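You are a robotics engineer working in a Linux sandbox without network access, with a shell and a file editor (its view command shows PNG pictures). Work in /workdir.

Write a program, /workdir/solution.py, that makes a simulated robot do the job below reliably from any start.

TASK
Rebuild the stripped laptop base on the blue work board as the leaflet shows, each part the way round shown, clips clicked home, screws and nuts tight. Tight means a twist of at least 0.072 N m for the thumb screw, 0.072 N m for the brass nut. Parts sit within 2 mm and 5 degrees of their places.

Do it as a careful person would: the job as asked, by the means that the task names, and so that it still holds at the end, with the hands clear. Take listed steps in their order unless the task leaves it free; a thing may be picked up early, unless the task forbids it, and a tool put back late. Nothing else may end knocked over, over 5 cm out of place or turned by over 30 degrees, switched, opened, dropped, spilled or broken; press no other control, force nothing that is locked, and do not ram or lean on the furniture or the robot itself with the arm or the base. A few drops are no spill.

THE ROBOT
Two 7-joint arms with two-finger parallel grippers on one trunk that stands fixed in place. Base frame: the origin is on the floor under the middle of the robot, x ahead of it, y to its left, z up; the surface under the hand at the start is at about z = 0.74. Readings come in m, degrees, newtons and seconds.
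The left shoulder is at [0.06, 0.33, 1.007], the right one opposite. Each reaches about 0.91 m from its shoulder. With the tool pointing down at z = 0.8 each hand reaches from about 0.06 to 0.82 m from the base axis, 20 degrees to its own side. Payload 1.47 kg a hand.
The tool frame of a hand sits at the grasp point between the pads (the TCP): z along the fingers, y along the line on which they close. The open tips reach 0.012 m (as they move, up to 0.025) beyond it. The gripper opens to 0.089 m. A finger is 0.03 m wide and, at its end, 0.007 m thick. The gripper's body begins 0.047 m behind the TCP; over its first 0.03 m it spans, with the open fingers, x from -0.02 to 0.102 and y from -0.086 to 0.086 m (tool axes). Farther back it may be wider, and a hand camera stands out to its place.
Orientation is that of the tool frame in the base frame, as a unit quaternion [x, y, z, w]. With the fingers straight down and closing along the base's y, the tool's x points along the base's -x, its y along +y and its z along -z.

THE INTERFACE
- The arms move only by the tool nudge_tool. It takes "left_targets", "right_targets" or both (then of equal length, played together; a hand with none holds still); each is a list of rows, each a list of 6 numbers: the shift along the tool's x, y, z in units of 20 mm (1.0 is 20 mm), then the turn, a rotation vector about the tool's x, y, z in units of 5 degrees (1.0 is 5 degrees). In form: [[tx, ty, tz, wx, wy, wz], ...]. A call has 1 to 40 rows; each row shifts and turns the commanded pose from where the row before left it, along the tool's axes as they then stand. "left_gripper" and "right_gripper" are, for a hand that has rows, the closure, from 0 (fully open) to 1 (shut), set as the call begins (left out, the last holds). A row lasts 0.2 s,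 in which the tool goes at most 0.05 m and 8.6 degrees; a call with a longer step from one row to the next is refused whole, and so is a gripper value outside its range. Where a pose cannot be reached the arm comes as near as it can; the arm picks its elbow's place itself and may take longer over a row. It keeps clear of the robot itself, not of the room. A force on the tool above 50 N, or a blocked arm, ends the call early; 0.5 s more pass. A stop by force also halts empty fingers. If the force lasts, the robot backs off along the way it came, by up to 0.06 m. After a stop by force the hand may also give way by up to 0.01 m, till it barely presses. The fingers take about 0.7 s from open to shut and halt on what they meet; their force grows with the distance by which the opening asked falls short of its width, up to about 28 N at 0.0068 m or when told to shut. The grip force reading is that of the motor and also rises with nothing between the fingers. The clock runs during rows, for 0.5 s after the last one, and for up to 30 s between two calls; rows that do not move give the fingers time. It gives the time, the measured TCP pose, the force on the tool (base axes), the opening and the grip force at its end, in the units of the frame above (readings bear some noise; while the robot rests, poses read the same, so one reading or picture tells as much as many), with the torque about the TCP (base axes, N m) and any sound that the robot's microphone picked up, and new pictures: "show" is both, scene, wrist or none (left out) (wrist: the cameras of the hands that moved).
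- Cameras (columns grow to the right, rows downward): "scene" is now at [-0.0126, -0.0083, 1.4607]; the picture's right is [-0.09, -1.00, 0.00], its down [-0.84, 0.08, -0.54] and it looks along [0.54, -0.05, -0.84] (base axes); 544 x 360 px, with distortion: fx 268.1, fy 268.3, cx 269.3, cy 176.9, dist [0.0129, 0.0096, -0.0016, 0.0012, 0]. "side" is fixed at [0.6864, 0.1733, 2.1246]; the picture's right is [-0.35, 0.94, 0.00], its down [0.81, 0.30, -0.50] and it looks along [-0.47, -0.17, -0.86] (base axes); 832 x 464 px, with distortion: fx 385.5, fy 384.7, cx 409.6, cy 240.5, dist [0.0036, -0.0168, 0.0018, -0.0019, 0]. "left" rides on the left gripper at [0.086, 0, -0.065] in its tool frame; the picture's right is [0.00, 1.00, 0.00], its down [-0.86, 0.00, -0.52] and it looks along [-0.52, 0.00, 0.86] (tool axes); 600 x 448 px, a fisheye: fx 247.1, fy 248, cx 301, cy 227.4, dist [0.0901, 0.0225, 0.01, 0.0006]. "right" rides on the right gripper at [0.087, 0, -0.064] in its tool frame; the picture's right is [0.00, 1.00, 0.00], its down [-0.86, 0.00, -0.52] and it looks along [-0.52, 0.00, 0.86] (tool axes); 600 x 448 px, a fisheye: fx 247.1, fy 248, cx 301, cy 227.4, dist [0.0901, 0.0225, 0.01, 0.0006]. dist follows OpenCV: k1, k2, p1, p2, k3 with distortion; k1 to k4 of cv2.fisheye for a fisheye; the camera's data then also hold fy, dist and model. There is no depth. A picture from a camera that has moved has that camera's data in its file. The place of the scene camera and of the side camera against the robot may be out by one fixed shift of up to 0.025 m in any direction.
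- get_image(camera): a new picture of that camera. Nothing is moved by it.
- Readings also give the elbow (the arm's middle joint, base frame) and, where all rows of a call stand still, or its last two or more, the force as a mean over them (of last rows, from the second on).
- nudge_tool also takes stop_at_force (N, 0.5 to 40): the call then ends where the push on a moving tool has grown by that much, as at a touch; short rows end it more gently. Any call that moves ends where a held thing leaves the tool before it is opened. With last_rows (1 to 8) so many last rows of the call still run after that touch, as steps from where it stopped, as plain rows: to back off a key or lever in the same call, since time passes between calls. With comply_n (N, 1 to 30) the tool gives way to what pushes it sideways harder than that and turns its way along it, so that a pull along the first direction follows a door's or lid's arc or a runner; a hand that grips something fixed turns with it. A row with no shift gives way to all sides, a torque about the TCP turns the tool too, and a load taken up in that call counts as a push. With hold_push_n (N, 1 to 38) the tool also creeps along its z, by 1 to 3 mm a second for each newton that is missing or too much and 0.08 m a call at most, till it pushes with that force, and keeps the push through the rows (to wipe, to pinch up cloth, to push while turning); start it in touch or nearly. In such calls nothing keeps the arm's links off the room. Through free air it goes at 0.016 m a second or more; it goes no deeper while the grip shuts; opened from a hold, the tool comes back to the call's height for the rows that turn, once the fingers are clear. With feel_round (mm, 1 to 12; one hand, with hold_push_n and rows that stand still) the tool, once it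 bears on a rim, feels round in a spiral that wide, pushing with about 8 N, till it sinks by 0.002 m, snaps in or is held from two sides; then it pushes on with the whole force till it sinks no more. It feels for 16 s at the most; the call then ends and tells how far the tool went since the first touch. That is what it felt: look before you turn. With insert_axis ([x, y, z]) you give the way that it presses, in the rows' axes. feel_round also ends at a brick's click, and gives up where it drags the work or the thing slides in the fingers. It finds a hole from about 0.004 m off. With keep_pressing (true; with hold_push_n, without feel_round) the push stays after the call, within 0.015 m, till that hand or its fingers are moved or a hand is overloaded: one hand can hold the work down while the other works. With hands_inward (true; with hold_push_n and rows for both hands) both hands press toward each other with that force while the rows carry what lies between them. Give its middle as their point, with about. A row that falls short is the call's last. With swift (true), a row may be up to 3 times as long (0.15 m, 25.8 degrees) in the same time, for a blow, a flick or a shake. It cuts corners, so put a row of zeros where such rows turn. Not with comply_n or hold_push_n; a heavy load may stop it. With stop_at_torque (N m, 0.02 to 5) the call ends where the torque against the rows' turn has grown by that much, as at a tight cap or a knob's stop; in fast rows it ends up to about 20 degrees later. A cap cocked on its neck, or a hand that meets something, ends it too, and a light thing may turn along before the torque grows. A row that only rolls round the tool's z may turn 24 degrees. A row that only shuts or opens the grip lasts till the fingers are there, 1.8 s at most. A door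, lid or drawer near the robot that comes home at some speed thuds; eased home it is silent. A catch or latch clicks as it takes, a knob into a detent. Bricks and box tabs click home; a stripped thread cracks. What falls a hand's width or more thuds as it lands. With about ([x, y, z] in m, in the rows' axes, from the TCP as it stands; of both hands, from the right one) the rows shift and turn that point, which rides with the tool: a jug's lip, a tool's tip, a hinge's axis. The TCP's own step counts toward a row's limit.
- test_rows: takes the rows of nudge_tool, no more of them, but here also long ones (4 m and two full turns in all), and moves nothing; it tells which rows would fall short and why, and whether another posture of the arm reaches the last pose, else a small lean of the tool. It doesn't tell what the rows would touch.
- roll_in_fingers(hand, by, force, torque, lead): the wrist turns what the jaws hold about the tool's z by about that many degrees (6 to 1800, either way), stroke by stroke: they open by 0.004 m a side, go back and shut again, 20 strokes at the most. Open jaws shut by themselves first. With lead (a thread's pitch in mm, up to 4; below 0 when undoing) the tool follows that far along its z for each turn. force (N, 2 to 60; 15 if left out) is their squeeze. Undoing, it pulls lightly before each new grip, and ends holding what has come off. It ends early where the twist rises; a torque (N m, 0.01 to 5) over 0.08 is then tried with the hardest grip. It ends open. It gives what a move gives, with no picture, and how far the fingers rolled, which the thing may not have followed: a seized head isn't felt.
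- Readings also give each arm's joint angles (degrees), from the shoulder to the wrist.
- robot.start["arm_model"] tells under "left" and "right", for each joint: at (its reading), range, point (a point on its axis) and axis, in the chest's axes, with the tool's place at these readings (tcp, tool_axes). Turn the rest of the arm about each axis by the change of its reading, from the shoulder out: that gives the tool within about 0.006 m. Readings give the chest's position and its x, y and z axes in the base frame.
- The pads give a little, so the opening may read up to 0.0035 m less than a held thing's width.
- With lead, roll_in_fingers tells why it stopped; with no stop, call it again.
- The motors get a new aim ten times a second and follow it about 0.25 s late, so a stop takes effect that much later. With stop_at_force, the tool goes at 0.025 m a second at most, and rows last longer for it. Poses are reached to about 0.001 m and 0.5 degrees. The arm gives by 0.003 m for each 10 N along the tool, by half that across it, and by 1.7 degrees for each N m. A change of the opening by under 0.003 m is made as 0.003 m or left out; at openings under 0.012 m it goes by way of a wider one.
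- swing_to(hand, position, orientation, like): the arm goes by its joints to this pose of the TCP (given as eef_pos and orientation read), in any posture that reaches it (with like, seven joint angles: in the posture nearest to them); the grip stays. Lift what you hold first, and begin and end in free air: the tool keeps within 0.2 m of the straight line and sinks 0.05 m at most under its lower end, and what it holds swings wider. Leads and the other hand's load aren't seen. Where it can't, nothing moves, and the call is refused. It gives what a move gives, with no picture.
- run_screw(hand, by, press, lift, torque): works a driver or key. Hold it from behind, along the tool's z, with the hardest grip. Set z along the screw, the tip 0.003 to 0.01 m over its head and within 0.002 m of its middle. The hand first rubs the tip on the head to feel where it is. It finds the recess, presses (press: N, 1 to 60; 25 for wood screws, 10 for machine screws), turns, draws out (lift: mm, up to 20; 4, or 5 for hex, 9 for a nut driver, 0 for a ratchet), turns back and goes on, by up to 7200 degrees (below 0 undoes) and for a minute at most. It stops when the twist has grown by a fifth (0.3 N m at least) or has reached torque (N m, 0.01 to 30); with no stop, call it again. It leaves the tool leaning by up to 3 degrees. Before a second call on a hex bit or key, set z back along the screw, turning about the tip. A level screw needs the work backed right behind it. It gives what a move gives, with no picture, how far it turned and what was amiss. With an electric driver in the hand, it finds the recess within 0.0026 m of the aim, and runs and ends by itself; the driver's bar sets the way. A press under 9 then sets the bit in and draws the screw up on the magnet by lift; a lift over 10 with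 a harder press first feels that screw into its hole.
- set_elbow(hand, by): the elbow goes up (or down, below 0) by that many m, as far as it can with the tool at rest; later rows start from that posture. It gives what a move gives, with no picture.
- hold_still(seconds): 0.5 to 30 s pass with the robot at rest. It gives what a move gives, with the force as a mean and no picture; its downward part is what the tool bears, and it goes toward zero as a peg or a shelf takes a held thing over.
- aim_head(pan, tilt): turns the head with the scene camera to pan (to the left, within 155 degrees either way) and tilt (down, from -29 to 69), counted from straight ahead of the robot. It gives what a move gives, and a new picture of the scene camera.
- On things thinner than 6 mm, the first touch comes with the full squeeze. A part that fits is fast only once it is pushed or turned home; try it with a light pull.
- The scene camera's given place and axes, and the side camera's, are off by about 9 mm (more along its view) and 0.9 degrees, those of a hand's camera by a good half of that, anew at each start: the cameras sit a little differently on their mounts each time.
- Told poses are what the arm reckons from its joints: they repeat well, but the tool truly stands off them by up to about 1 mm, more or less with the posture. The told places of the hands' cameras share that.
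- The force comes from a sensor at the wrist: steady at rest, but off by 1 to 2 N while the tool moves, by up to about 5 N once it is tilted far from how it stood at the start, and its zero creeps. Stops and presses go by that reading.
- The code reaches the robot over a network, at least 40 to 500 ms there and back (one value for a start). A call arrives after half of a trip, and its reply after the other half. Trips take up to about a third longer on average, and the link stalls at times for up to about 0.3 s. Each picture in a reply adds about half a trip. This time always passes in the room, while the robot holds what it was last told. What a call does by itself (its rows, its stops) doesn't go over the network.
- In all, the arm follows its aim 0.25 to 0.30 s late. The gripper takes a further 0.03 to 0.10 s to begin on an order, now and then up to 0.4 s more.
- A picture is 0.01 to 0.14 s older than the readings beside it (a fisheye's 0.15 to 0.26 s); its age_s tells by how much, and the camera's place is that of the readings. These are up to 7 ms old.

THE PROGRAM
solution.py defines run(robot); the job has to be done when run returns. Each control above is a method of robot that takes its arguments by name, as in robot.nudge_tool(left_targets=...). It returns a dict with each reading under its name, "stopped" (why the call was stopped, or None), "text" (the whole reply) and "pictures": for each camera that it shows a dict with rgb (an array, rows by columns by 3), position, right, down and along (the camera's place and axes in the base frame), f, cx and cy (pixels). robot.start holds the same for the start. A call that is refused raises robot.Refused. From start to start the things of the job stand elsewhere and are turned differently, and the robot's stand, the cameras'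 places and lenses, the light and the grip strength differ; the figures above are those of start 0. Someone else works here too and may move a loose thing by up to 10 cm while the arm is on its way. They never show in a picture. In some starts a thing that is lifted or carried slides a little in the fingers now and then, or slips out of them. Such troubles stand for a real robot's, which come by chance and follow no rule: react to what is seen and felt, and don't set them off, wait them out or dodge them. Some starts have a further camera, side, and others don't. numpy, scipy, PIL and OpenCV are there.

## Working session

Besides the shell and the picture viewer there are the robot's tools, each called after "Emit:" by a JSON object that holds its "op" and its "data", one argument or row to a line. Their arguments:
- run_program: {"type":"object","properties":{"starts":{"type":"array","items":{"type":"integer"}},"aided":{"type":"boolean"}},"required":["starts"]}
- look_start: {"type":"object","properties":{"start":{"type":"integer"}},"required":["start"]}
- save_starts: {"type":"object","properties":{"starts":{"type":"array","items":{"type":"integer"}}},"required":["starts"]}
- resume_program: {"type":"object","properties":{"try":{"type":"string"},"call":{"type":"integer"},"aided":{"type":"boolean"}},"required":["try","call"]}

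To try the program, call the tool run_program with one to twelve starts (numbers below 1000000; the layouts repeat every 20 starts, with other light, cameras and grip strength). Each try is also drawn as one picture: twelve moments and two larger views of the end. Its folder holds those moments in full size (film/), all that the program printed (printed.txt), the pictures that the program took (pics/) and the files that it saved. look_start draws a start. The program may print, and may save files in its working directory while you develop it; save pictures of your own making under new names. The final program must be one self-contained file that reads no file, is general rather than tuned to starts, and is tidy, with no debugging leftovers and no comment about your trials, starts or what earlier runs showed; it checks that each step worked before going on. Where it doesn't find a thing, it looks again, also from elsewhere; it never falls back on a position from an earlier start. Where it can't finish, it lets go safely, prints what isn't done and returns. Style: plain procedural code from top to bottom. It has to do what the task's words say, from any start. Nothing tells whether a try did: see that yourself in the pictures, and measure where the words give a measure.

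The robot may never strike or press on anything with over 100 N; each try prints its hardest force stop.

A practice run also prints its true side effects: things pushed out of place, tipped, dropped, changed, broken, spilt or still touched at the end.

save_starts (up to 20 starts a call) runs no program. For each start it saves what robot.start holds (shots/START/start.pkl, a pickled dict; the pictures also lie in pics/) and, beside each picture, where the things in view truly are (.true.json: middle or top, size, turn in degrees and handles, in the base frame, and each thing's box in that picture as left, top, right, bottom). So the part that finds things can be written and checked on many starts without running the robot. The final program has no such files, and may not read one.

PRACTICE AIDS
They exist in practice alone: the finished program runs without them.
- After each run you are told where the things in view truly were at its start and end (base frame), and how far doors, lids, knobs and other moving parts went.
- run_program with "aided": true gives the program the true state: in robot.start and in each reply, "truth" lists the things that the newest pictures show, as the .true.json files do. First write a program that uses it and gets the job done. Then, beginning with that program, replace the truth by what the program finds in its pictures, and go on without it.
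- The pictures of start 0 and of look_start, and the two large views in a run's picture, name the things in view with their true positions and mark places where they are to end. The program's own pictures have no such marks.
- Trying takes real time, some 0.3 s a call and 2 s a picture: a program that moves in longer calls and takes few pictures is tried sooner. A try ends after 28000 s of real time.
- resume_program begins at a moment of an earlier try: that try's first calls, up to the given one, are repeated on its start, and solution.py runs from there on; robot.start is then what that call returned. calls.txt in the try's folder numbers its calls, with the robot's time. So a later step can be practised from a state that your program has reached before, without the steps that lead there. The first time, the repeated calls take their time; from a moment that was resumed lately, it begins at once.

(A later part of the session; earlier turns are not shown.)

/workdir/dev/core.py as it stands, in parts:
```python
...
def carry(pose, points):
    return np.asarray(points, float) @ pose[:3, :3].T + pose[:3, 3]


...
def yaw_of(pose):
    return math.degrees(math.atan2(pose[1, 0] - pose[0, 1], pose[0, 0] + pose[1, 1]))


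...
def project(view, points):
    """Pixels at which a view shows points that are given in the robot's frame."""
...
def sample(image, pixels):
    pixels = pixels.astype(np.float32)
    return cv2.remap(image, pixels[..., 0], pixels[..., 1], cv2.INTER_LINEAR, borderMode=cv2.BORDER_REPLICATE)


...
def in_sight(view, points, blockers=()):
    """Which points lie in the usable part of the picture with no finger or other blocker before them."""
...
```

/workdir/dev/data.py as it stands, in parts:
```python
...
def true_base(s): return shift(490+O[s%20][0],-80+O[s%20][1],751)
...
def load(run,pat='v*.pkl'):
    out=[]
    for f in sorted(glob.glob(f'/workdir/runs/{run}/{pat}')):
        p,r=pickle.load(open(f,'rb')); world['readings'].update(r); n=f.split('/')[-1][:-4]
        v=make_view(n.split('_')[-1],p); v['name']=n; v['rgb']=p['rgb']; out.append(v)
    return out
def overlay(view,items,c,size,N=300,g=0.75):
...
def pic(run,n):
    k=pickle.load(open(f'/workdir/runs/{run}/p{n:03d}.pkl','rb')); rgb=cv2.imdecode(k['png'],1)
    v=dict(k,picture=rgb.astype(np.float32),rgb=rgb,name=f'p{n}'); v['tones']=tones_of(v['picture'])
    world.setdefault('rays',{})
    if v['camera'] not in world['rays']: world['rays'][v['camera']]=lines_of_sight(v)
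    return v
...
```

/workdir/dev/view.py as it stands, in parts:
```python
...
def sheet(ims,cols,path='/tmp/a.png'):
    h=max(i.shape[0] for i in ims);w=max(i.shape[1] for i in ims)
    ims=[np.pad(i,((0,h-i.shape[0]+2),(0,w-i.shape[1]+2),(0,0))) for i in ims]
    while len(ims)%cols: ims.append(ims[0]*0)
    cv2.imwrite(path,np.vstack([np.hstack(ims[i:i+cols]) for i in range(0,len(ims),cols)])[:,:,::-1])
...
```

View /tmp/a.png

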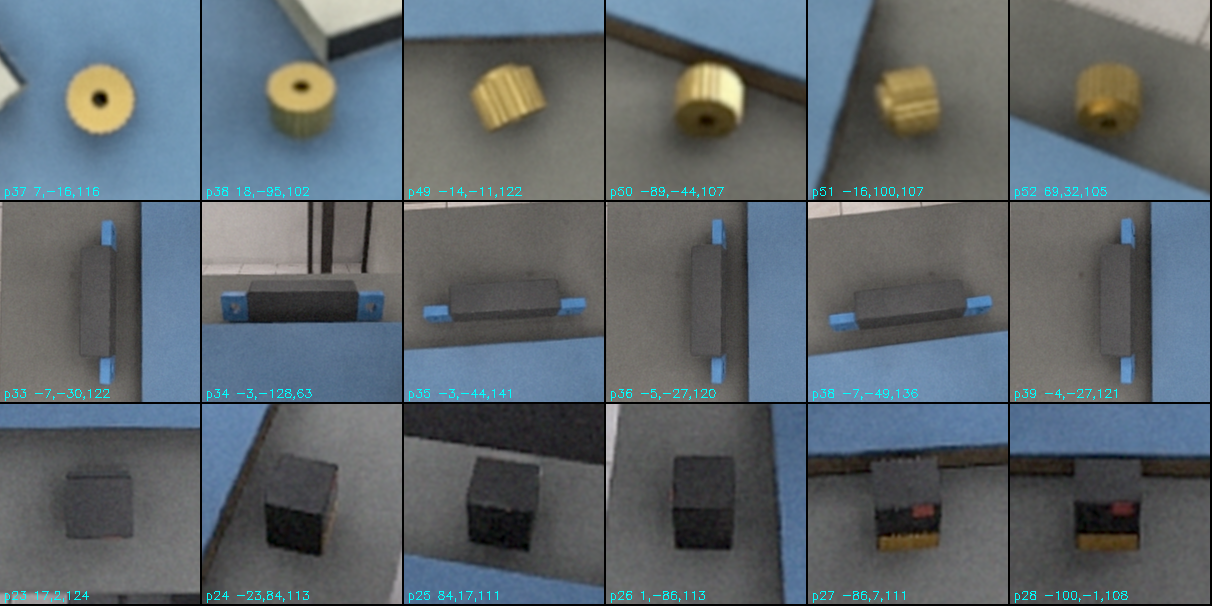

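```bash
cd /workdir/runs; for s in 0 1 2 3 9 10 13 16; do echo "== $s"; grep -a -E "STEP| touch | felt | pushed |CHECK| press |snap" 011_start$s/log.txt | cut -c18- | sed -E 's/!! nudge_tool//; s/\| stops.*//; s/  +/ /g; s/\[ /[/g; s/ yaw.*//; s/(\.[0-9])[0-9]/\1/g; s/(touch|felt) (\[\[[^]]*\]) r\[[^]]*\]\].*/\1 \2/; s/pushed (\[\[[^]]*\]) r\[[^]]*\]\]/pushed \1/' | tr '\n' ';' | sed 's/; *STEP/\nSTEP/g' | cut -c1-520; echo; done | grep -v -E "STEP (8|9|12|13) "
```

```text
== 0
STEP 0 fan;touch [[0.8 0.2 4.1];felt [[0.1 0.5 -0.0];pushed [[1.8 0.9 -3.1] [-10.9 -7.1 23.5] 55.9;CHECK fan [[-0.1 0.0 0.1] r[-0.9 0.1 -0.3]] 0.7 TRUE [63. -103. 6.];press 4 [0.3 0.2 0.2] [0. -0.1 0.5];press 30 [2.9 1.1 0.4] [-2.1 -0.6 4.3]; heard: snap;press 40 [4.2 2.7 -1.4] [-0.5 0.1 2.5];CHECK fan [[-0.1 -0.0 -0.9] r[-1. -0.2 -0.8]] 0.7 TRUE [63. -103. 5.]
STEP 1 speaker;touch [[-0.1 -0.4 -1.2];pushed [[0.3 -0.1 -3.1] [-0.9 -0.5 1. ] 15.9;CHECK speaker [[0.3 0.3 -0.1] r[-0.2 0.3 -0.1]] 0.8 TRUE [-89. 101. 6.];press 4 [-0.1 -0.2 0.0] [0.2 -0.5 0.2];press 30 [0.6 -0.6 0.2] [-0.2 1. 2.5];press 40 [2.1 -3.2 0.3] [-0.5 0.2 4.1];CHECK speaker [[0.6 -0.1 -0.2] r[0. -0.7 -0. ]] 0.6 TRUE [-89. 100. 6.]
STEP 2 speaker;touch [[-0.0 0.4 0.0];pushed [[-0.6 1.3 -0.8] [-6.1 11.5 27.4] 15.9;CHECK speaker [[0.3 -0.1 -0.2] r[-0.5 0.5 0.2]] 0.7 TRUE [-89. -100. 6.];press 4 [-0.0 -0.5 -0.1] [-0.2 0.4 0.8];press 30 [0.2 -5.5 -0.2] [0.6 -0.5 2.1];press 40 [1.3 -9.4 -1.0] [-5.1 6.3 29.8];CHECK speaker [[-0.0 -0.2 -0.1] r[-0.1 -0.4 -0.4]] 0.6 TRUE [-90. -101. 6.]
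STEP 3 drive;touch [[0.9 -0.1 1.0];pushed [[2.7 -0.3 -2.7] [-5.6 8.1 25.2] 54.0;CHECK drive [[0.4 -0.1 0.6] r[1. -2.4 0.1]] 0.6 TRUE [-22. 79. 7.];press 4 [-0. -0.0 2.6] [0.3 -0.3 0.3]; heard: snap;press 30 [1.9 -2.5 1.3] [-2.3 1.6 4.3];CHECK drive [[0.7 0.1 -0.5] r[1.7 -0.9 0.1]] 0.5 TRUE [-22. 80. 6.]
STEP 4 switch card;touch [[0.5 -0.2 0. ];pushed [[0.6 -1. -1.7 ] [-9.7 7.5 26.9] 14.0;CHECK switch card [[-0.4 -0.4 0.3] r[0.4 1.3 -0. ]] 0.4 TRUE [36. 84. 9.]
STEP 5 port card;touch [[0.0 0.3 0.1];pushed [[0.8 1.1 -0.1] [-8.3 -9.3 28.2] 14.0;CHECK port card [[-0.0 -0.3 0.1] r[-0.1 -0.1 -0.5]] 0.5 TRUE [-24. 133. 9.]
STEP 6 jack;touch [[0. 0.1 2.3]; heard: snap;pushed [[0.1 -0.2 -1.7] [-11.2 8. 25.9] 15.9;CHECK jack [[1.4 0.3 0.6] r[2.2 -4.1 -0.1]] 0.5 TRUE [37. 138. 6.]
STEP 18 battery;touch [[0.3 -0.2 5.0];felt [[-0.8 0.6 1.0]; heard: snap;pushed [[-0.4 0.1 -0.1] [-0.5 0.5 0.1] 48.1;CHECK battery [[1.0 0.1 1.2] r[-0. -3.2 0.2]] 0.6 ;

== 1
STEP 0 fan;touch [[-0.2 0.2 3.4]; the right tool went since the first touch: [-0.001, -0.002, -0.007] | heard: snap | stopped in row 3 (right hand): it sank and bears again, or is held from two sides; the commanded pose is now the measured one;felt [[0.1 -0.2 -0.7];pushed [[1.7 -0.1 -5.5] [-7.3 -7.2 25.1] 56.0;CHECK fan [[1.1 2.7 -3.3] r[1.2 2.9 -1.1]] 0.1 TRUE [-9. -107. 46.]
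STEP 1 speaker;touch [[0.1 -0.3 -4.3];pushed [[0.4 -0.6 -6.2] [0.1 -0.4 -0.4] 16.0;CHECK speaker [[0.5 -0.7 -3.7] r[-0.5 -0.1 0.5]] 0.8 TRUE [-91. 99. 3.];press 4 [0.4 -0.2 -3.4] [0.1 -0.4 0.6];press 30 [0.3 -0.1 -3.6] [-0.5 0.4 2.7];press 40 [0.9 -1.6 -3.3] [-2.1 0.1 5.4];CHECK speaker [[0.7 -0.6 -3.5 ] r[-0.3 -0.2 0.3]] 0.8 TRUE [-91. 99. 3.]
STEP 2 speaker;touch [[-1.0 1.4 20.1];felt [[0.9 3.4 19.0];pushed [[2.6 5.4 17.5] [-0.1 7.7 27.5] 16.4;CHECK speaker [[-3.4 -0.6 -4.5] r[-0.9 -0.8 -0.4]] 0.2 TRUE [-96. -102. 29.]
STEP 3 drive;touch [[-0.0 0.4 -5.0];pushed [[0.9 -0.2 -6.0] [-1.5 1.2 2.6] 54.0;CHECK drive [[1.0 -0.5 -5.1] r[-0.1 -1.4 0.2]] 0.6 TRUE [-23. 80. 1.];press 4 [0.4 -0.5 -3.8] [-0.4 0.5 0.9];press 30 [0.6 -3.4 -3.6] [-2.4 0.2 6. ];press 40 [2.4 -4.3 -4.0] [-3.4 2. 11.2];CHECK drive [[0.9 0.9 -5.1] r[-0.5 -0.9 -0.2]] 0.6 TRUE [-23. 81. 1.]
STEP 4 switch card;touch [[-0.1 -0.0 -5.2 ];pushed [[0.0 -0.4 -9. ] [-9.8 5.8 25.4] 14.0;CHECK switch card [[0.2 -0.4 -8. ] r[-0.1 -0.3 0.2]] 0.6 TRUE [34. 85. 1.]
STEP 5 port card;touch [[-0.4 0.1 -4.0];pushed [[0.7 0.7 -8.7] [-8.3 -6.5 20.8] 14.0;CHECK port card [[0.5 1.1 -8.2] r[1.8 -1. 0.1]] 0.6 TRUE [-26. 135. 1.]
STEP 6 jack;touch [[0.0 -0.1 -2.9];pushed [[1.5 -0.6 -8.8] [-0.2 0.1 0.5] 16.0;CHECK jack [[0.3 -0.8 -3.9] r[-0.9 -2. -0.2]] 0.6 TRUE [35. 138. 3.];press 4 [0.8 -0.9 -3.2] [-0.2 -0.4 0. ];press 30 [0.0 -0.8 -3.4] [-1.8 0.6 3.7];press 40 [0.3 -0.8 -3.4] [-1.7 0.8 3.2];CHECK jack [[0.3 -0.8 -2.8] r[-0.5 0.7 -1.6]] 0.5 TRUE [35. 138. 3.]
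STEP 18 battery;touch [[0.4 -0.0 -3.1];pushed [[0.3 -0.0 -3.5] [-1.1 0.4 -0.7] 48.0;CHECK battery [[0.7 -0.1 -3.3 ] r[0. -0.5 -0. ]] 0.8 ;press 4 [1.0 0.0 -2.5] [-0.1 0.2 0.6];press 30 [1.5 -2.3 -1.7] [-1.3 0.1 3.5];press 40 [4.2 -6.0 -2.5] [-3.5 0.1 5.7];CHECK battery [[1.0 -0.0 -3.3] r[0.3 -0.8 0.2]] 0.7 ;

== 2
STEP 1 speaker;touch [[-0.2 0.6 0.7];pushed [[-0.5 0.3 0.6] [-0.3 0.6 2.5] 16.1;CHECK speaker [[0.2 0.0 -0.2] r[-0.1 0.6 0.1]] 0.7 TRUE [-89. 100. 6.];press 4 [0.0 -0.2 0.2 ] [0.3 0.5 0.7];press 30 [0.9 -3.1 0.3 ] [-0.7 0.4 2.5];press 40 [1.6 -7.2 -0.1 ] [-0.1 -0.4 2.6];CHECK speaker [[0.2 -0.2 0.0] r[-0.3 -0.1 -0. ]] 0.6 TRUE [-89. 99. 6.]
STEP 2 speaker
STEP 0 fan;touch [[-0.3 0.5 2.4];pushed [[1.6 0.5 -3.0] [-7.9 -2.3 15.3] 56.0;CHECK fan [[0.1 0.1 0.1] r[0.1 0.3 0.4]] 0.7 TRUE [63. -103. 6.];press 4 [0.7 0.1 -0.8 ] [-0.1 0. 0.4]; heard: snap;press 30 [2.8 1.0 -1.9 ] [-1.5 -0.9 3.2];CHECK fan [[0.1 0.0 -1. ] r[0.1 0.2 -0.7]] 0.7 TRUE [63. -103. 5.];

== 3
STEP 7 mainboard;touch [[0.3 0.1 0.4];CHECK mainboard [[0.6 0.4 1.0] r[0. -0.1 -0.2]] 0.5 TRUE [-18. -58. 15.]

== 9
STEP 7 mainboard;touch [[0.3 0.1 0.0];CHECK mainboard [[0.4 0.3 0.2] r[-0.2 0.2 -0. ]] 0.5 TRUE [-18. -58. 15.]
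STEP 6 jack;touch [[0.2 0.2 3.3];felt [[-0.3 0.1 0.2]; heard: snap;pushed [[1.1 0.4 -1.5] [-12.4 1.4 26. ] 16.1;CHECK jack [[-0.6 -0.4 0.3] r[-2.9 1.4 1.2]] 0.5 TRUE [36. 139. 7.];

== 10
STEP 7 mainboard;touch [[0.0 -0.3 0.0];CHECK mainboard [[0.2 -0.3 -0.1] r[0. -0.3 -0. ]] 0.5 TRUE [-18. -58. 15.]
STEP 10 processor;touch [[0.4 0.0 4.7];CHECK processor [[5.2 0.0 1.5] r[2.7 -2. -0.7]] 0.8 TRUE [-3. -92. 14.]
STEP 11 heat sink;touch [[0.3 0.7 9.0];CHECK heat sink [[-2.2 1.6 8.0] r[1.6 3.3 -1.2]] 0.5 TRUE [33. -100. 19.]

== 13
STEP 7 mainboard;touch [[0.5 0.0 0.6];CHECK mainboard [[1.0 -0.4 0.7] r[-0.3 0.2 0.1]] 0.5 TRUE [-18. -58. 15.]
STEP 10 processor;touch [[0.3 -0.4 3.1];CHECK processor [[-0.0 0.0 -0.3] r[0.3 0.2 -0.3]] 0.8 TRUE [-8. -92. 13.];press 4 [0.4 -0.7 -0.5] [0.1 -0.1 0.4];press 30 [0.5 -0.7 -0.5] [-0.5 1.1 2.5];press 40 [0.5 -0.8 -1.1] [-8.7 15.2 33.9];CHECK processor [[-0.0 0.1 -0.0] r[0.6 -0.2 -0.4]] 0.7 TRUE [-7. -92. 13.]
STEP 11 heat sink;touch [[0.7 0.0 3.2];CHECK heat sink [[-0.1 0.4 2.2] r[1.5 0.1 -0.1]] 0.4 TRUE [35. -101. 12.]

== 16
STEP 7 mainboard;touch [[0.1 0.6 -0.0];CHECK mainboard [[0.2 -0.0 0.0] r[-0. 0. -0.1]] 0.5 TRUE [-18. -58. 15.]
STEP 14 memory;touch [[-0.0 0.1 0.0];pushed [[0.6 0.7 -0.2] [-11.7 -4.8 26.4] 30.0;CHECK memory [[0.3 0.1 0.2] r[0.5 -0.6 -0.1]] 0.7 TRUE [6. -20. 14.];press 4 [-0.0 0.3 0.2] [0. -0.2 0.8]; heard: snap;press 30 [1.2 0.6 -0.7] [0. 0.1 0.1];CHECK memory [[0.3 -0.0 -1.3] r[0.1 -1.1 -0. ]] 0.7 TRUE [7. -20. 13.]
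STEP 15 memory;touch [[-0.5 0.3 1.1];pushed [[0.2 0.8 0.8] [-0.4 0.1 2.9] 30.0;CHECK memory [[0.2 0.0 0.1] r[0. -1. -0.1]] 0.7 TRUE [-45. -20. 14.];press 4 [0.0 0.2 0.3] [0.1 0.3 0.7];press 30 [0.3 0.7 0.1] [-2. 0.1 4. ]; heard: snap;press 40 [2.0 2.4 -0.8] [-3. -1.2 4.9];CHECK memory [[0.0 -0.0 -0.9] r[0.4 -1.2 0. ]] 0.7 TRUE [-45. -20. 13.]
STEP 16 cell;touch [[-0.0 -0.3 8.9 ];CHECK cell [[-0.1 -0.1 1.5] r[-3.9 2.1 0.2]] 0.7 ;press 4 [-0.4 -0.4 0.9] [0.3 -0.1 0.6]; heard: snap;press 30 [0.4 -0.3 -0.3] [-0.9 -0.1 3.4];CHECK cell [[0.3 0.1 0.9] r[0.7 -4.6 -0.1]] 0.6 
STEP 17 radio card;touch [[0.2 -0.2 1.5];CHECK radio card [[0.1 -0.1 0.6] r[0.1 1.3 -0.3]] 0.7 ;press 4 [0.0 -0.0 0.7] [-0.2 0.2 1. ];press 30 [1.0 0.4 0.7] [-1. -0.3 3.1]; heard: snap;press 40 [0.7 0.2 -0.6] [-1. -0.2 3.2];CHECK radio card [[0.0 -0.0 0.2] r[-1.1 0.1 0. ]] 0.7 ;
```

```bash
cd /workdir/dev; sed -n '/STEP 10/,/STEP 11/p' ../runs/011_start10/log.txt | cut -c1-170 | grep -v examined; python - <<'E'
from data import *
ims=[]
B=true_base(10); c=carry(B,[-18+14,-58-34,13])
for n in (6,7,8,11,14,15,16):
    ims.append(overlay(pic('011_start10',n),[],c,80,300))
B=true_base(13); c=carry(B,[-18+14,-58-34,13])
ims.append(overlay(pic('011_start13',30),[],c,80,300))
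V.sheet(ims,4)
E
```

```text
  23 p008   33.0 STEP 10 processor
  25 p009   37.3 plan right put [[ 0.    0.   25.03] r[127.3 127.3   0. ]] 44 0.21 0.86
  27 p010   39.6 plan right put [[ 0.    0.   25.03] r[127.3 127.3   0. ]] 44 0.12 0.80
  29 p010   43.2 down -0.76 [0.41 0.36 0.76] 44.10 [ 0.1 -0.1  0.2]
  30 p010   45.0 shut [[-0.51 -0.56 -0.26] r[0.  0.1 0. ]] 34.70 [ 0.  -0.2  0.4] 16.1
  31 p011   45.0 in hand [-0.17  0.26  0.26] [-0.37  1.06  0.59] 0.68
  36 p013   51.4 in hand [-0.6   0.22  0.48] [-0.09  1.34  0.13] 0.62
  36 p013   51.4 slip [-0.43 -0.05  0.22] [ 0.27  0.28 -0.46] 34.70
  36 p013   51.4 host mainboard [0.1  0.05 0.23] [-0.01  0.02  0.1 ] 0.59
  37 p013   52.7 hover [[-0.6  -0.04  4.33] r[ 0.1 -0.2 -0.2]]
  38 p013   53.4    !! nudge_tool stopped in row 2 (right hand): the held thing left the tool; the commanded pose is now the measured one
  38 p013   53.4 touch [[0.43 0.05 4.73] r[0.1 0.  0.1]] [-0.4  0.1  3.3] [-0.09 -0.02 -0.01]
  40 p014   54.7 opened [[ 0.03 -0.05  4.73] r[0.1 0.  0.3]] [-0.1  0.   0.3]
  44 p016   58.5 host mainboard [-0.05  0.07  0.06] [-0.01  0.03  0.04] 0.60
  44 p016   58.5 CHECK processor [[5.27 0.04 1.58] r[ 2.7 -2.  -0.7]] 0.80 TRUE [ -3. -92.  14.] yaw -91.0 tilt 4
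  44 p016   58.5 STATE 10 real 198
  44 p016   58.5 STEP 11 heat sink
```

View /tmp/a.png

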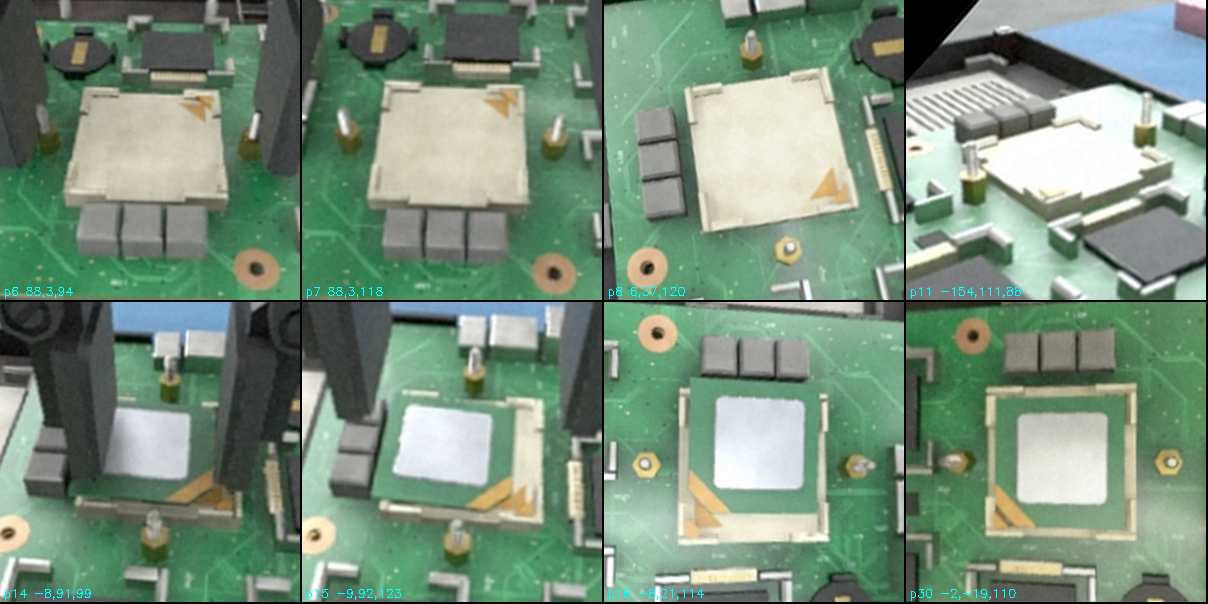

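```bash
cd /workdir/runs; for s in 9 10 3; do grep -a -E "STEP (8|9|12|13) | touch | felt |turned|went since|eased|TOP|rolled:" 011_start$s/log.txt | cut -c11-200 | sed -E 's/!! nudge_tool//; s/  +/ /g; s/ r\[[^]]*\]//; s/; the commanded.*//; s/TRUE//; s/yaw.*//' | sed -n '/STEP/,$p' | head -26 | cut -c1-150; echo; done | awk '!/eased/' | head -70
```

```text
 140.9 STEP 12 nut
 184.6 touch [[-0.4 -0.47 4.48]] [-0.1 -0.5 0. ] [ 0.06 -0.02 0.01]
 201.7 the right tool went since the first touch: [-0.0017, -0.0001, -0.001] | stopped in row 3 (right hand): it sank and bears again, or is held from
 201.7 felt [[0.52 0.54 3.48]] [ 0.4 0.4 -0.4]
 204.3 turned [[0.61 0.31 3.18]] [-1. -0.7 5. ] [-0.02 -0.05 0.02]
 206.5 turned [[0.7 0.08 2.99]] [-0.3 -0.4 5.1] [-0.04 0.06 0.02]
 216.3 TOP 4.46  [ -9. -64. 26.] 
 269.7 !! roll_in_fingers fingers rolled: 720.0 | strokes: 6
 276.5 TOP 3.46  [ -8. -63. 25.] 
 329.6 !! roll_in_fingers fingers rolled: 720.0 | strokes: 6
 336.7 TOP 2.46  [ -9. -64. 24.] 
 386.8 !! roll_in_fingers fingers rolled: 493.0 | strokes: 6 | stopped: the twist at the wrist rose to the torque asked for
 394.2 TOP 1.76  [ -8. -64. 23.] 
 396.2 STEP 13 nut
 627.2 touch [[0.25 0.24 3.38]] [ 0.5 -0.3 0.1] [0.05 0.07 0.02]
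 645.0 the left tool went since the first touch: [-0.0005, 0.0004, -0.0031]
 645.0 felt [[-0.38 0.15 0.22]] [-6.1 -3.1 11.8]

 86.4 STEP 12 nut
 108.0 touch [[ 0.66 0.01 10.72]] [ 0.1 -0.1 0.3] [0. 0. 0.]
 116.0 the right tool went since the first touch: [-0.0028, 0.0008, -0.0059] | stopped in row 3 (right hand): it sank and bears again, or is held from
 116.0 felt [[-1.04 1.8 4.72]] [ 0.5 -0.1 1.1]
 118.4 turned [[0.45 1.41 4.42]] [ 1.4 -0.8 3.3] [0. 0.02 0. ]
 120.4 turned [[-0.55 0.04 4.33]] [ 0.3 -1.1 4. ] [-0.06 0.04 0.01]
 129.4 TOP 4.12  [ -9. -63. 26.] 
 182.0 !! roll_in_fingers fingers rolled: 720.0 | strokes: 6
 188.3 TOP 3.12  [ -8. -63. 25.] 
 242.9 !! roll_in_fingers fingers rolled: 720.0 | strokes: 6
 249.3 TOP 2.22  [ -8. -64. 24.] 
 286.9 !! roll_in_fingers fingers rolled: 283.0 | strokes: 5 | stopped: the twist at the wrist rose to the torque asked for
 293.4 TOP 1.52  [ -8. -64. 23.] 
 295.1 STEP 13 nut
 319.3 touch [[ 0.41 -0.81 8.22]] [-0.1 0. 0.5] [ 0.01 -0.03 0. ]
 336.8 the right tool went since the first touch: [-0.0001, -0.0006, -0.0009]
 336.8 felt [[-0.03 -1.2 7.02]] [0.6 2.1 5. ]
 339.2 turned [[-0.48 -1.1 6.92]] [-0.1 2.3 4.6] [ 0.03 -0.03 0. ]
 341.3 turned [[-0.66 -1.33 7.12]] [-0.3 1.4 4.3] [ 0.03 -0.01 0. ]
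 349.8 TOP 6.79  [ -8. -120. 28.] 
 372.6 !! roll_in_fingers fingers rolled: 100.0 | strokes: 2 | stopped: the grip shut on nothing
 379.3 TOP -1.81  [ 21. -139. 14.] 
 385.6 !! roll_in_fingers fingers rolled: 0.0 | strokes: 0 | stopped: the jaws are shut, and hold nothing
 392.4 TOP -2.51  [ 21. -138. 14.] 

 29.7 STEP 8 screw
 88.0 STEP 9 screw
 129.4 touch [[ 0.24 -0.35 0.64]] [ 0.1 -0.1 0.6] [ 0.01 0.02 -0.01]
 146.7 the right tool went since the first touch: [0.0008, -0.0003, 0.0]
 146.7 felt [[-0.85 -0.71 0.64]] [-1.7 -1.5 6.3]
 148.8 turned [[-0.14 0.23 0.75]] [-1.8 -0.8 3.8] [-0.04 0.05 0.01]
 150.8 turned [[-0.12 -0.27 0.74]] [-2.3 -1.7 5.6] [-0.02 0.08 0.02]
 159.1 TOP 1.06  [ 28. -66. 14.] 
 211.0 !! roll_in_fingers fingers rolled: 720.0 | strokes: 5
 217.2 TOP 0.06  [ 28. -66. 13.] 
 268.6 !! roll_in_fingers fingers rolled: 720.0 | strokes: 5
 274.9 TOP -1.14  [ 28. -66. 12.] 
 280.2 !! roll_in_fingers fingers rolled: 0.0 | strokes: 0 | stopped: the jaws are shut, and hold nothing
 286.7 TOP -1.14  [ 28. -66. 12.] 
```

```bash
cd /workdir/dev; python - <<'E'
from data import *
for run in ('009_start0','009_start3','009_start13','011_start2','011_start9'):
    st=pickle.load(open(f'/workdir/runs/{run}/state_stock.pkl','rb')); B=st['base']['pose']
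    vs=[pic(run,n) for n in range(11,23)]
    res={}
    for nm,pts,n in (('x-',[(-200,y) for y in range(-420,421,20)],(1,0)),('x+',[(138,y) for y in range(-420,421,20)],(-1,0)),('y+',[(x,444) for x in range(-180,120,15)],(0,-1)),('y-',[(x,-444) for x in range(-180,120,15)],(0,1))):
        o=[]
        for p in pts:
            t=np.arange(-22,22,0.25); P=carry(B,np.c_[p[0]+t*n[0],p[1]+t*n[1],0*t-3])
            v=min(vs,key=lambda v:np.linalg.norm(v['pose'][:3,3]-P[88]) if in_sight(v,P[[0,-1]]).all() else 1e9)
            if np.linalg.norm(v['pose'][:3,3]-P[88])>280: continue
            b=sample(v['tones'],project(v,P)[None])[0,:,1]
            if b[-1]>0.55 and b[0]<0.3: o.append(p[0]*abs(n[0])+p[1]*abs(n[1])+t[np.argmax(b>0.42)]*sum(n))
        res[nm]=(len(o),np.percentile(o,[25,50,75]).round(1).tolist()) if o else None
    print(run,round(yaw_of(B),2),res)
E
```

```text
009_start0 0.33 {'x-': (26, [-202.2, -201.0, -199.8]), 'x+': (14, [139.0, 139.2, 140.4]), 'y+': (18, [439.2, 439.8, 440.5]), 'y-': (16, [-440.8, -440.6, -440.2])}
009_start3 0.4 {'x-': (29, [-203.0, -202.8, -199.5]), 'x+': (18, [136.3, 136.6, 138.0]), 'y+': (18, [439.2, 439.5, 440.0]), 'y-': (19, [-440.5, -440.2, -439.2])}
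009_start13 0.22 {'x-': (29, [-201.5, -201.0, -198.2]), 'x+': (15, [139.5, 139.8, 140.0]), 'y+': (19, [438.9, 439.5, 440.2]), 'y-': (18, [-440.8, -440.8, -440.5])}
011_start2 -0.06 {'x-': (30, [-201.0, -200.8, -200.2]), 'x+': (16, [138.0, 139.1, 139.5]), 'y+': (19, [440.1, 440.5, 440.8]), 'y-': (20, [-441.2, -441.1, -440.8])}
011_start9 0.27 {'x-': (31, [-201.5, -201.2, -199.6]), 'x+': (15, [138.2, 138.2, 139.8]), 'y+': (19, [439.1, 439.8, 440.9]), 'y-': (20, [-440.2, -439.9, -439.5])}
```

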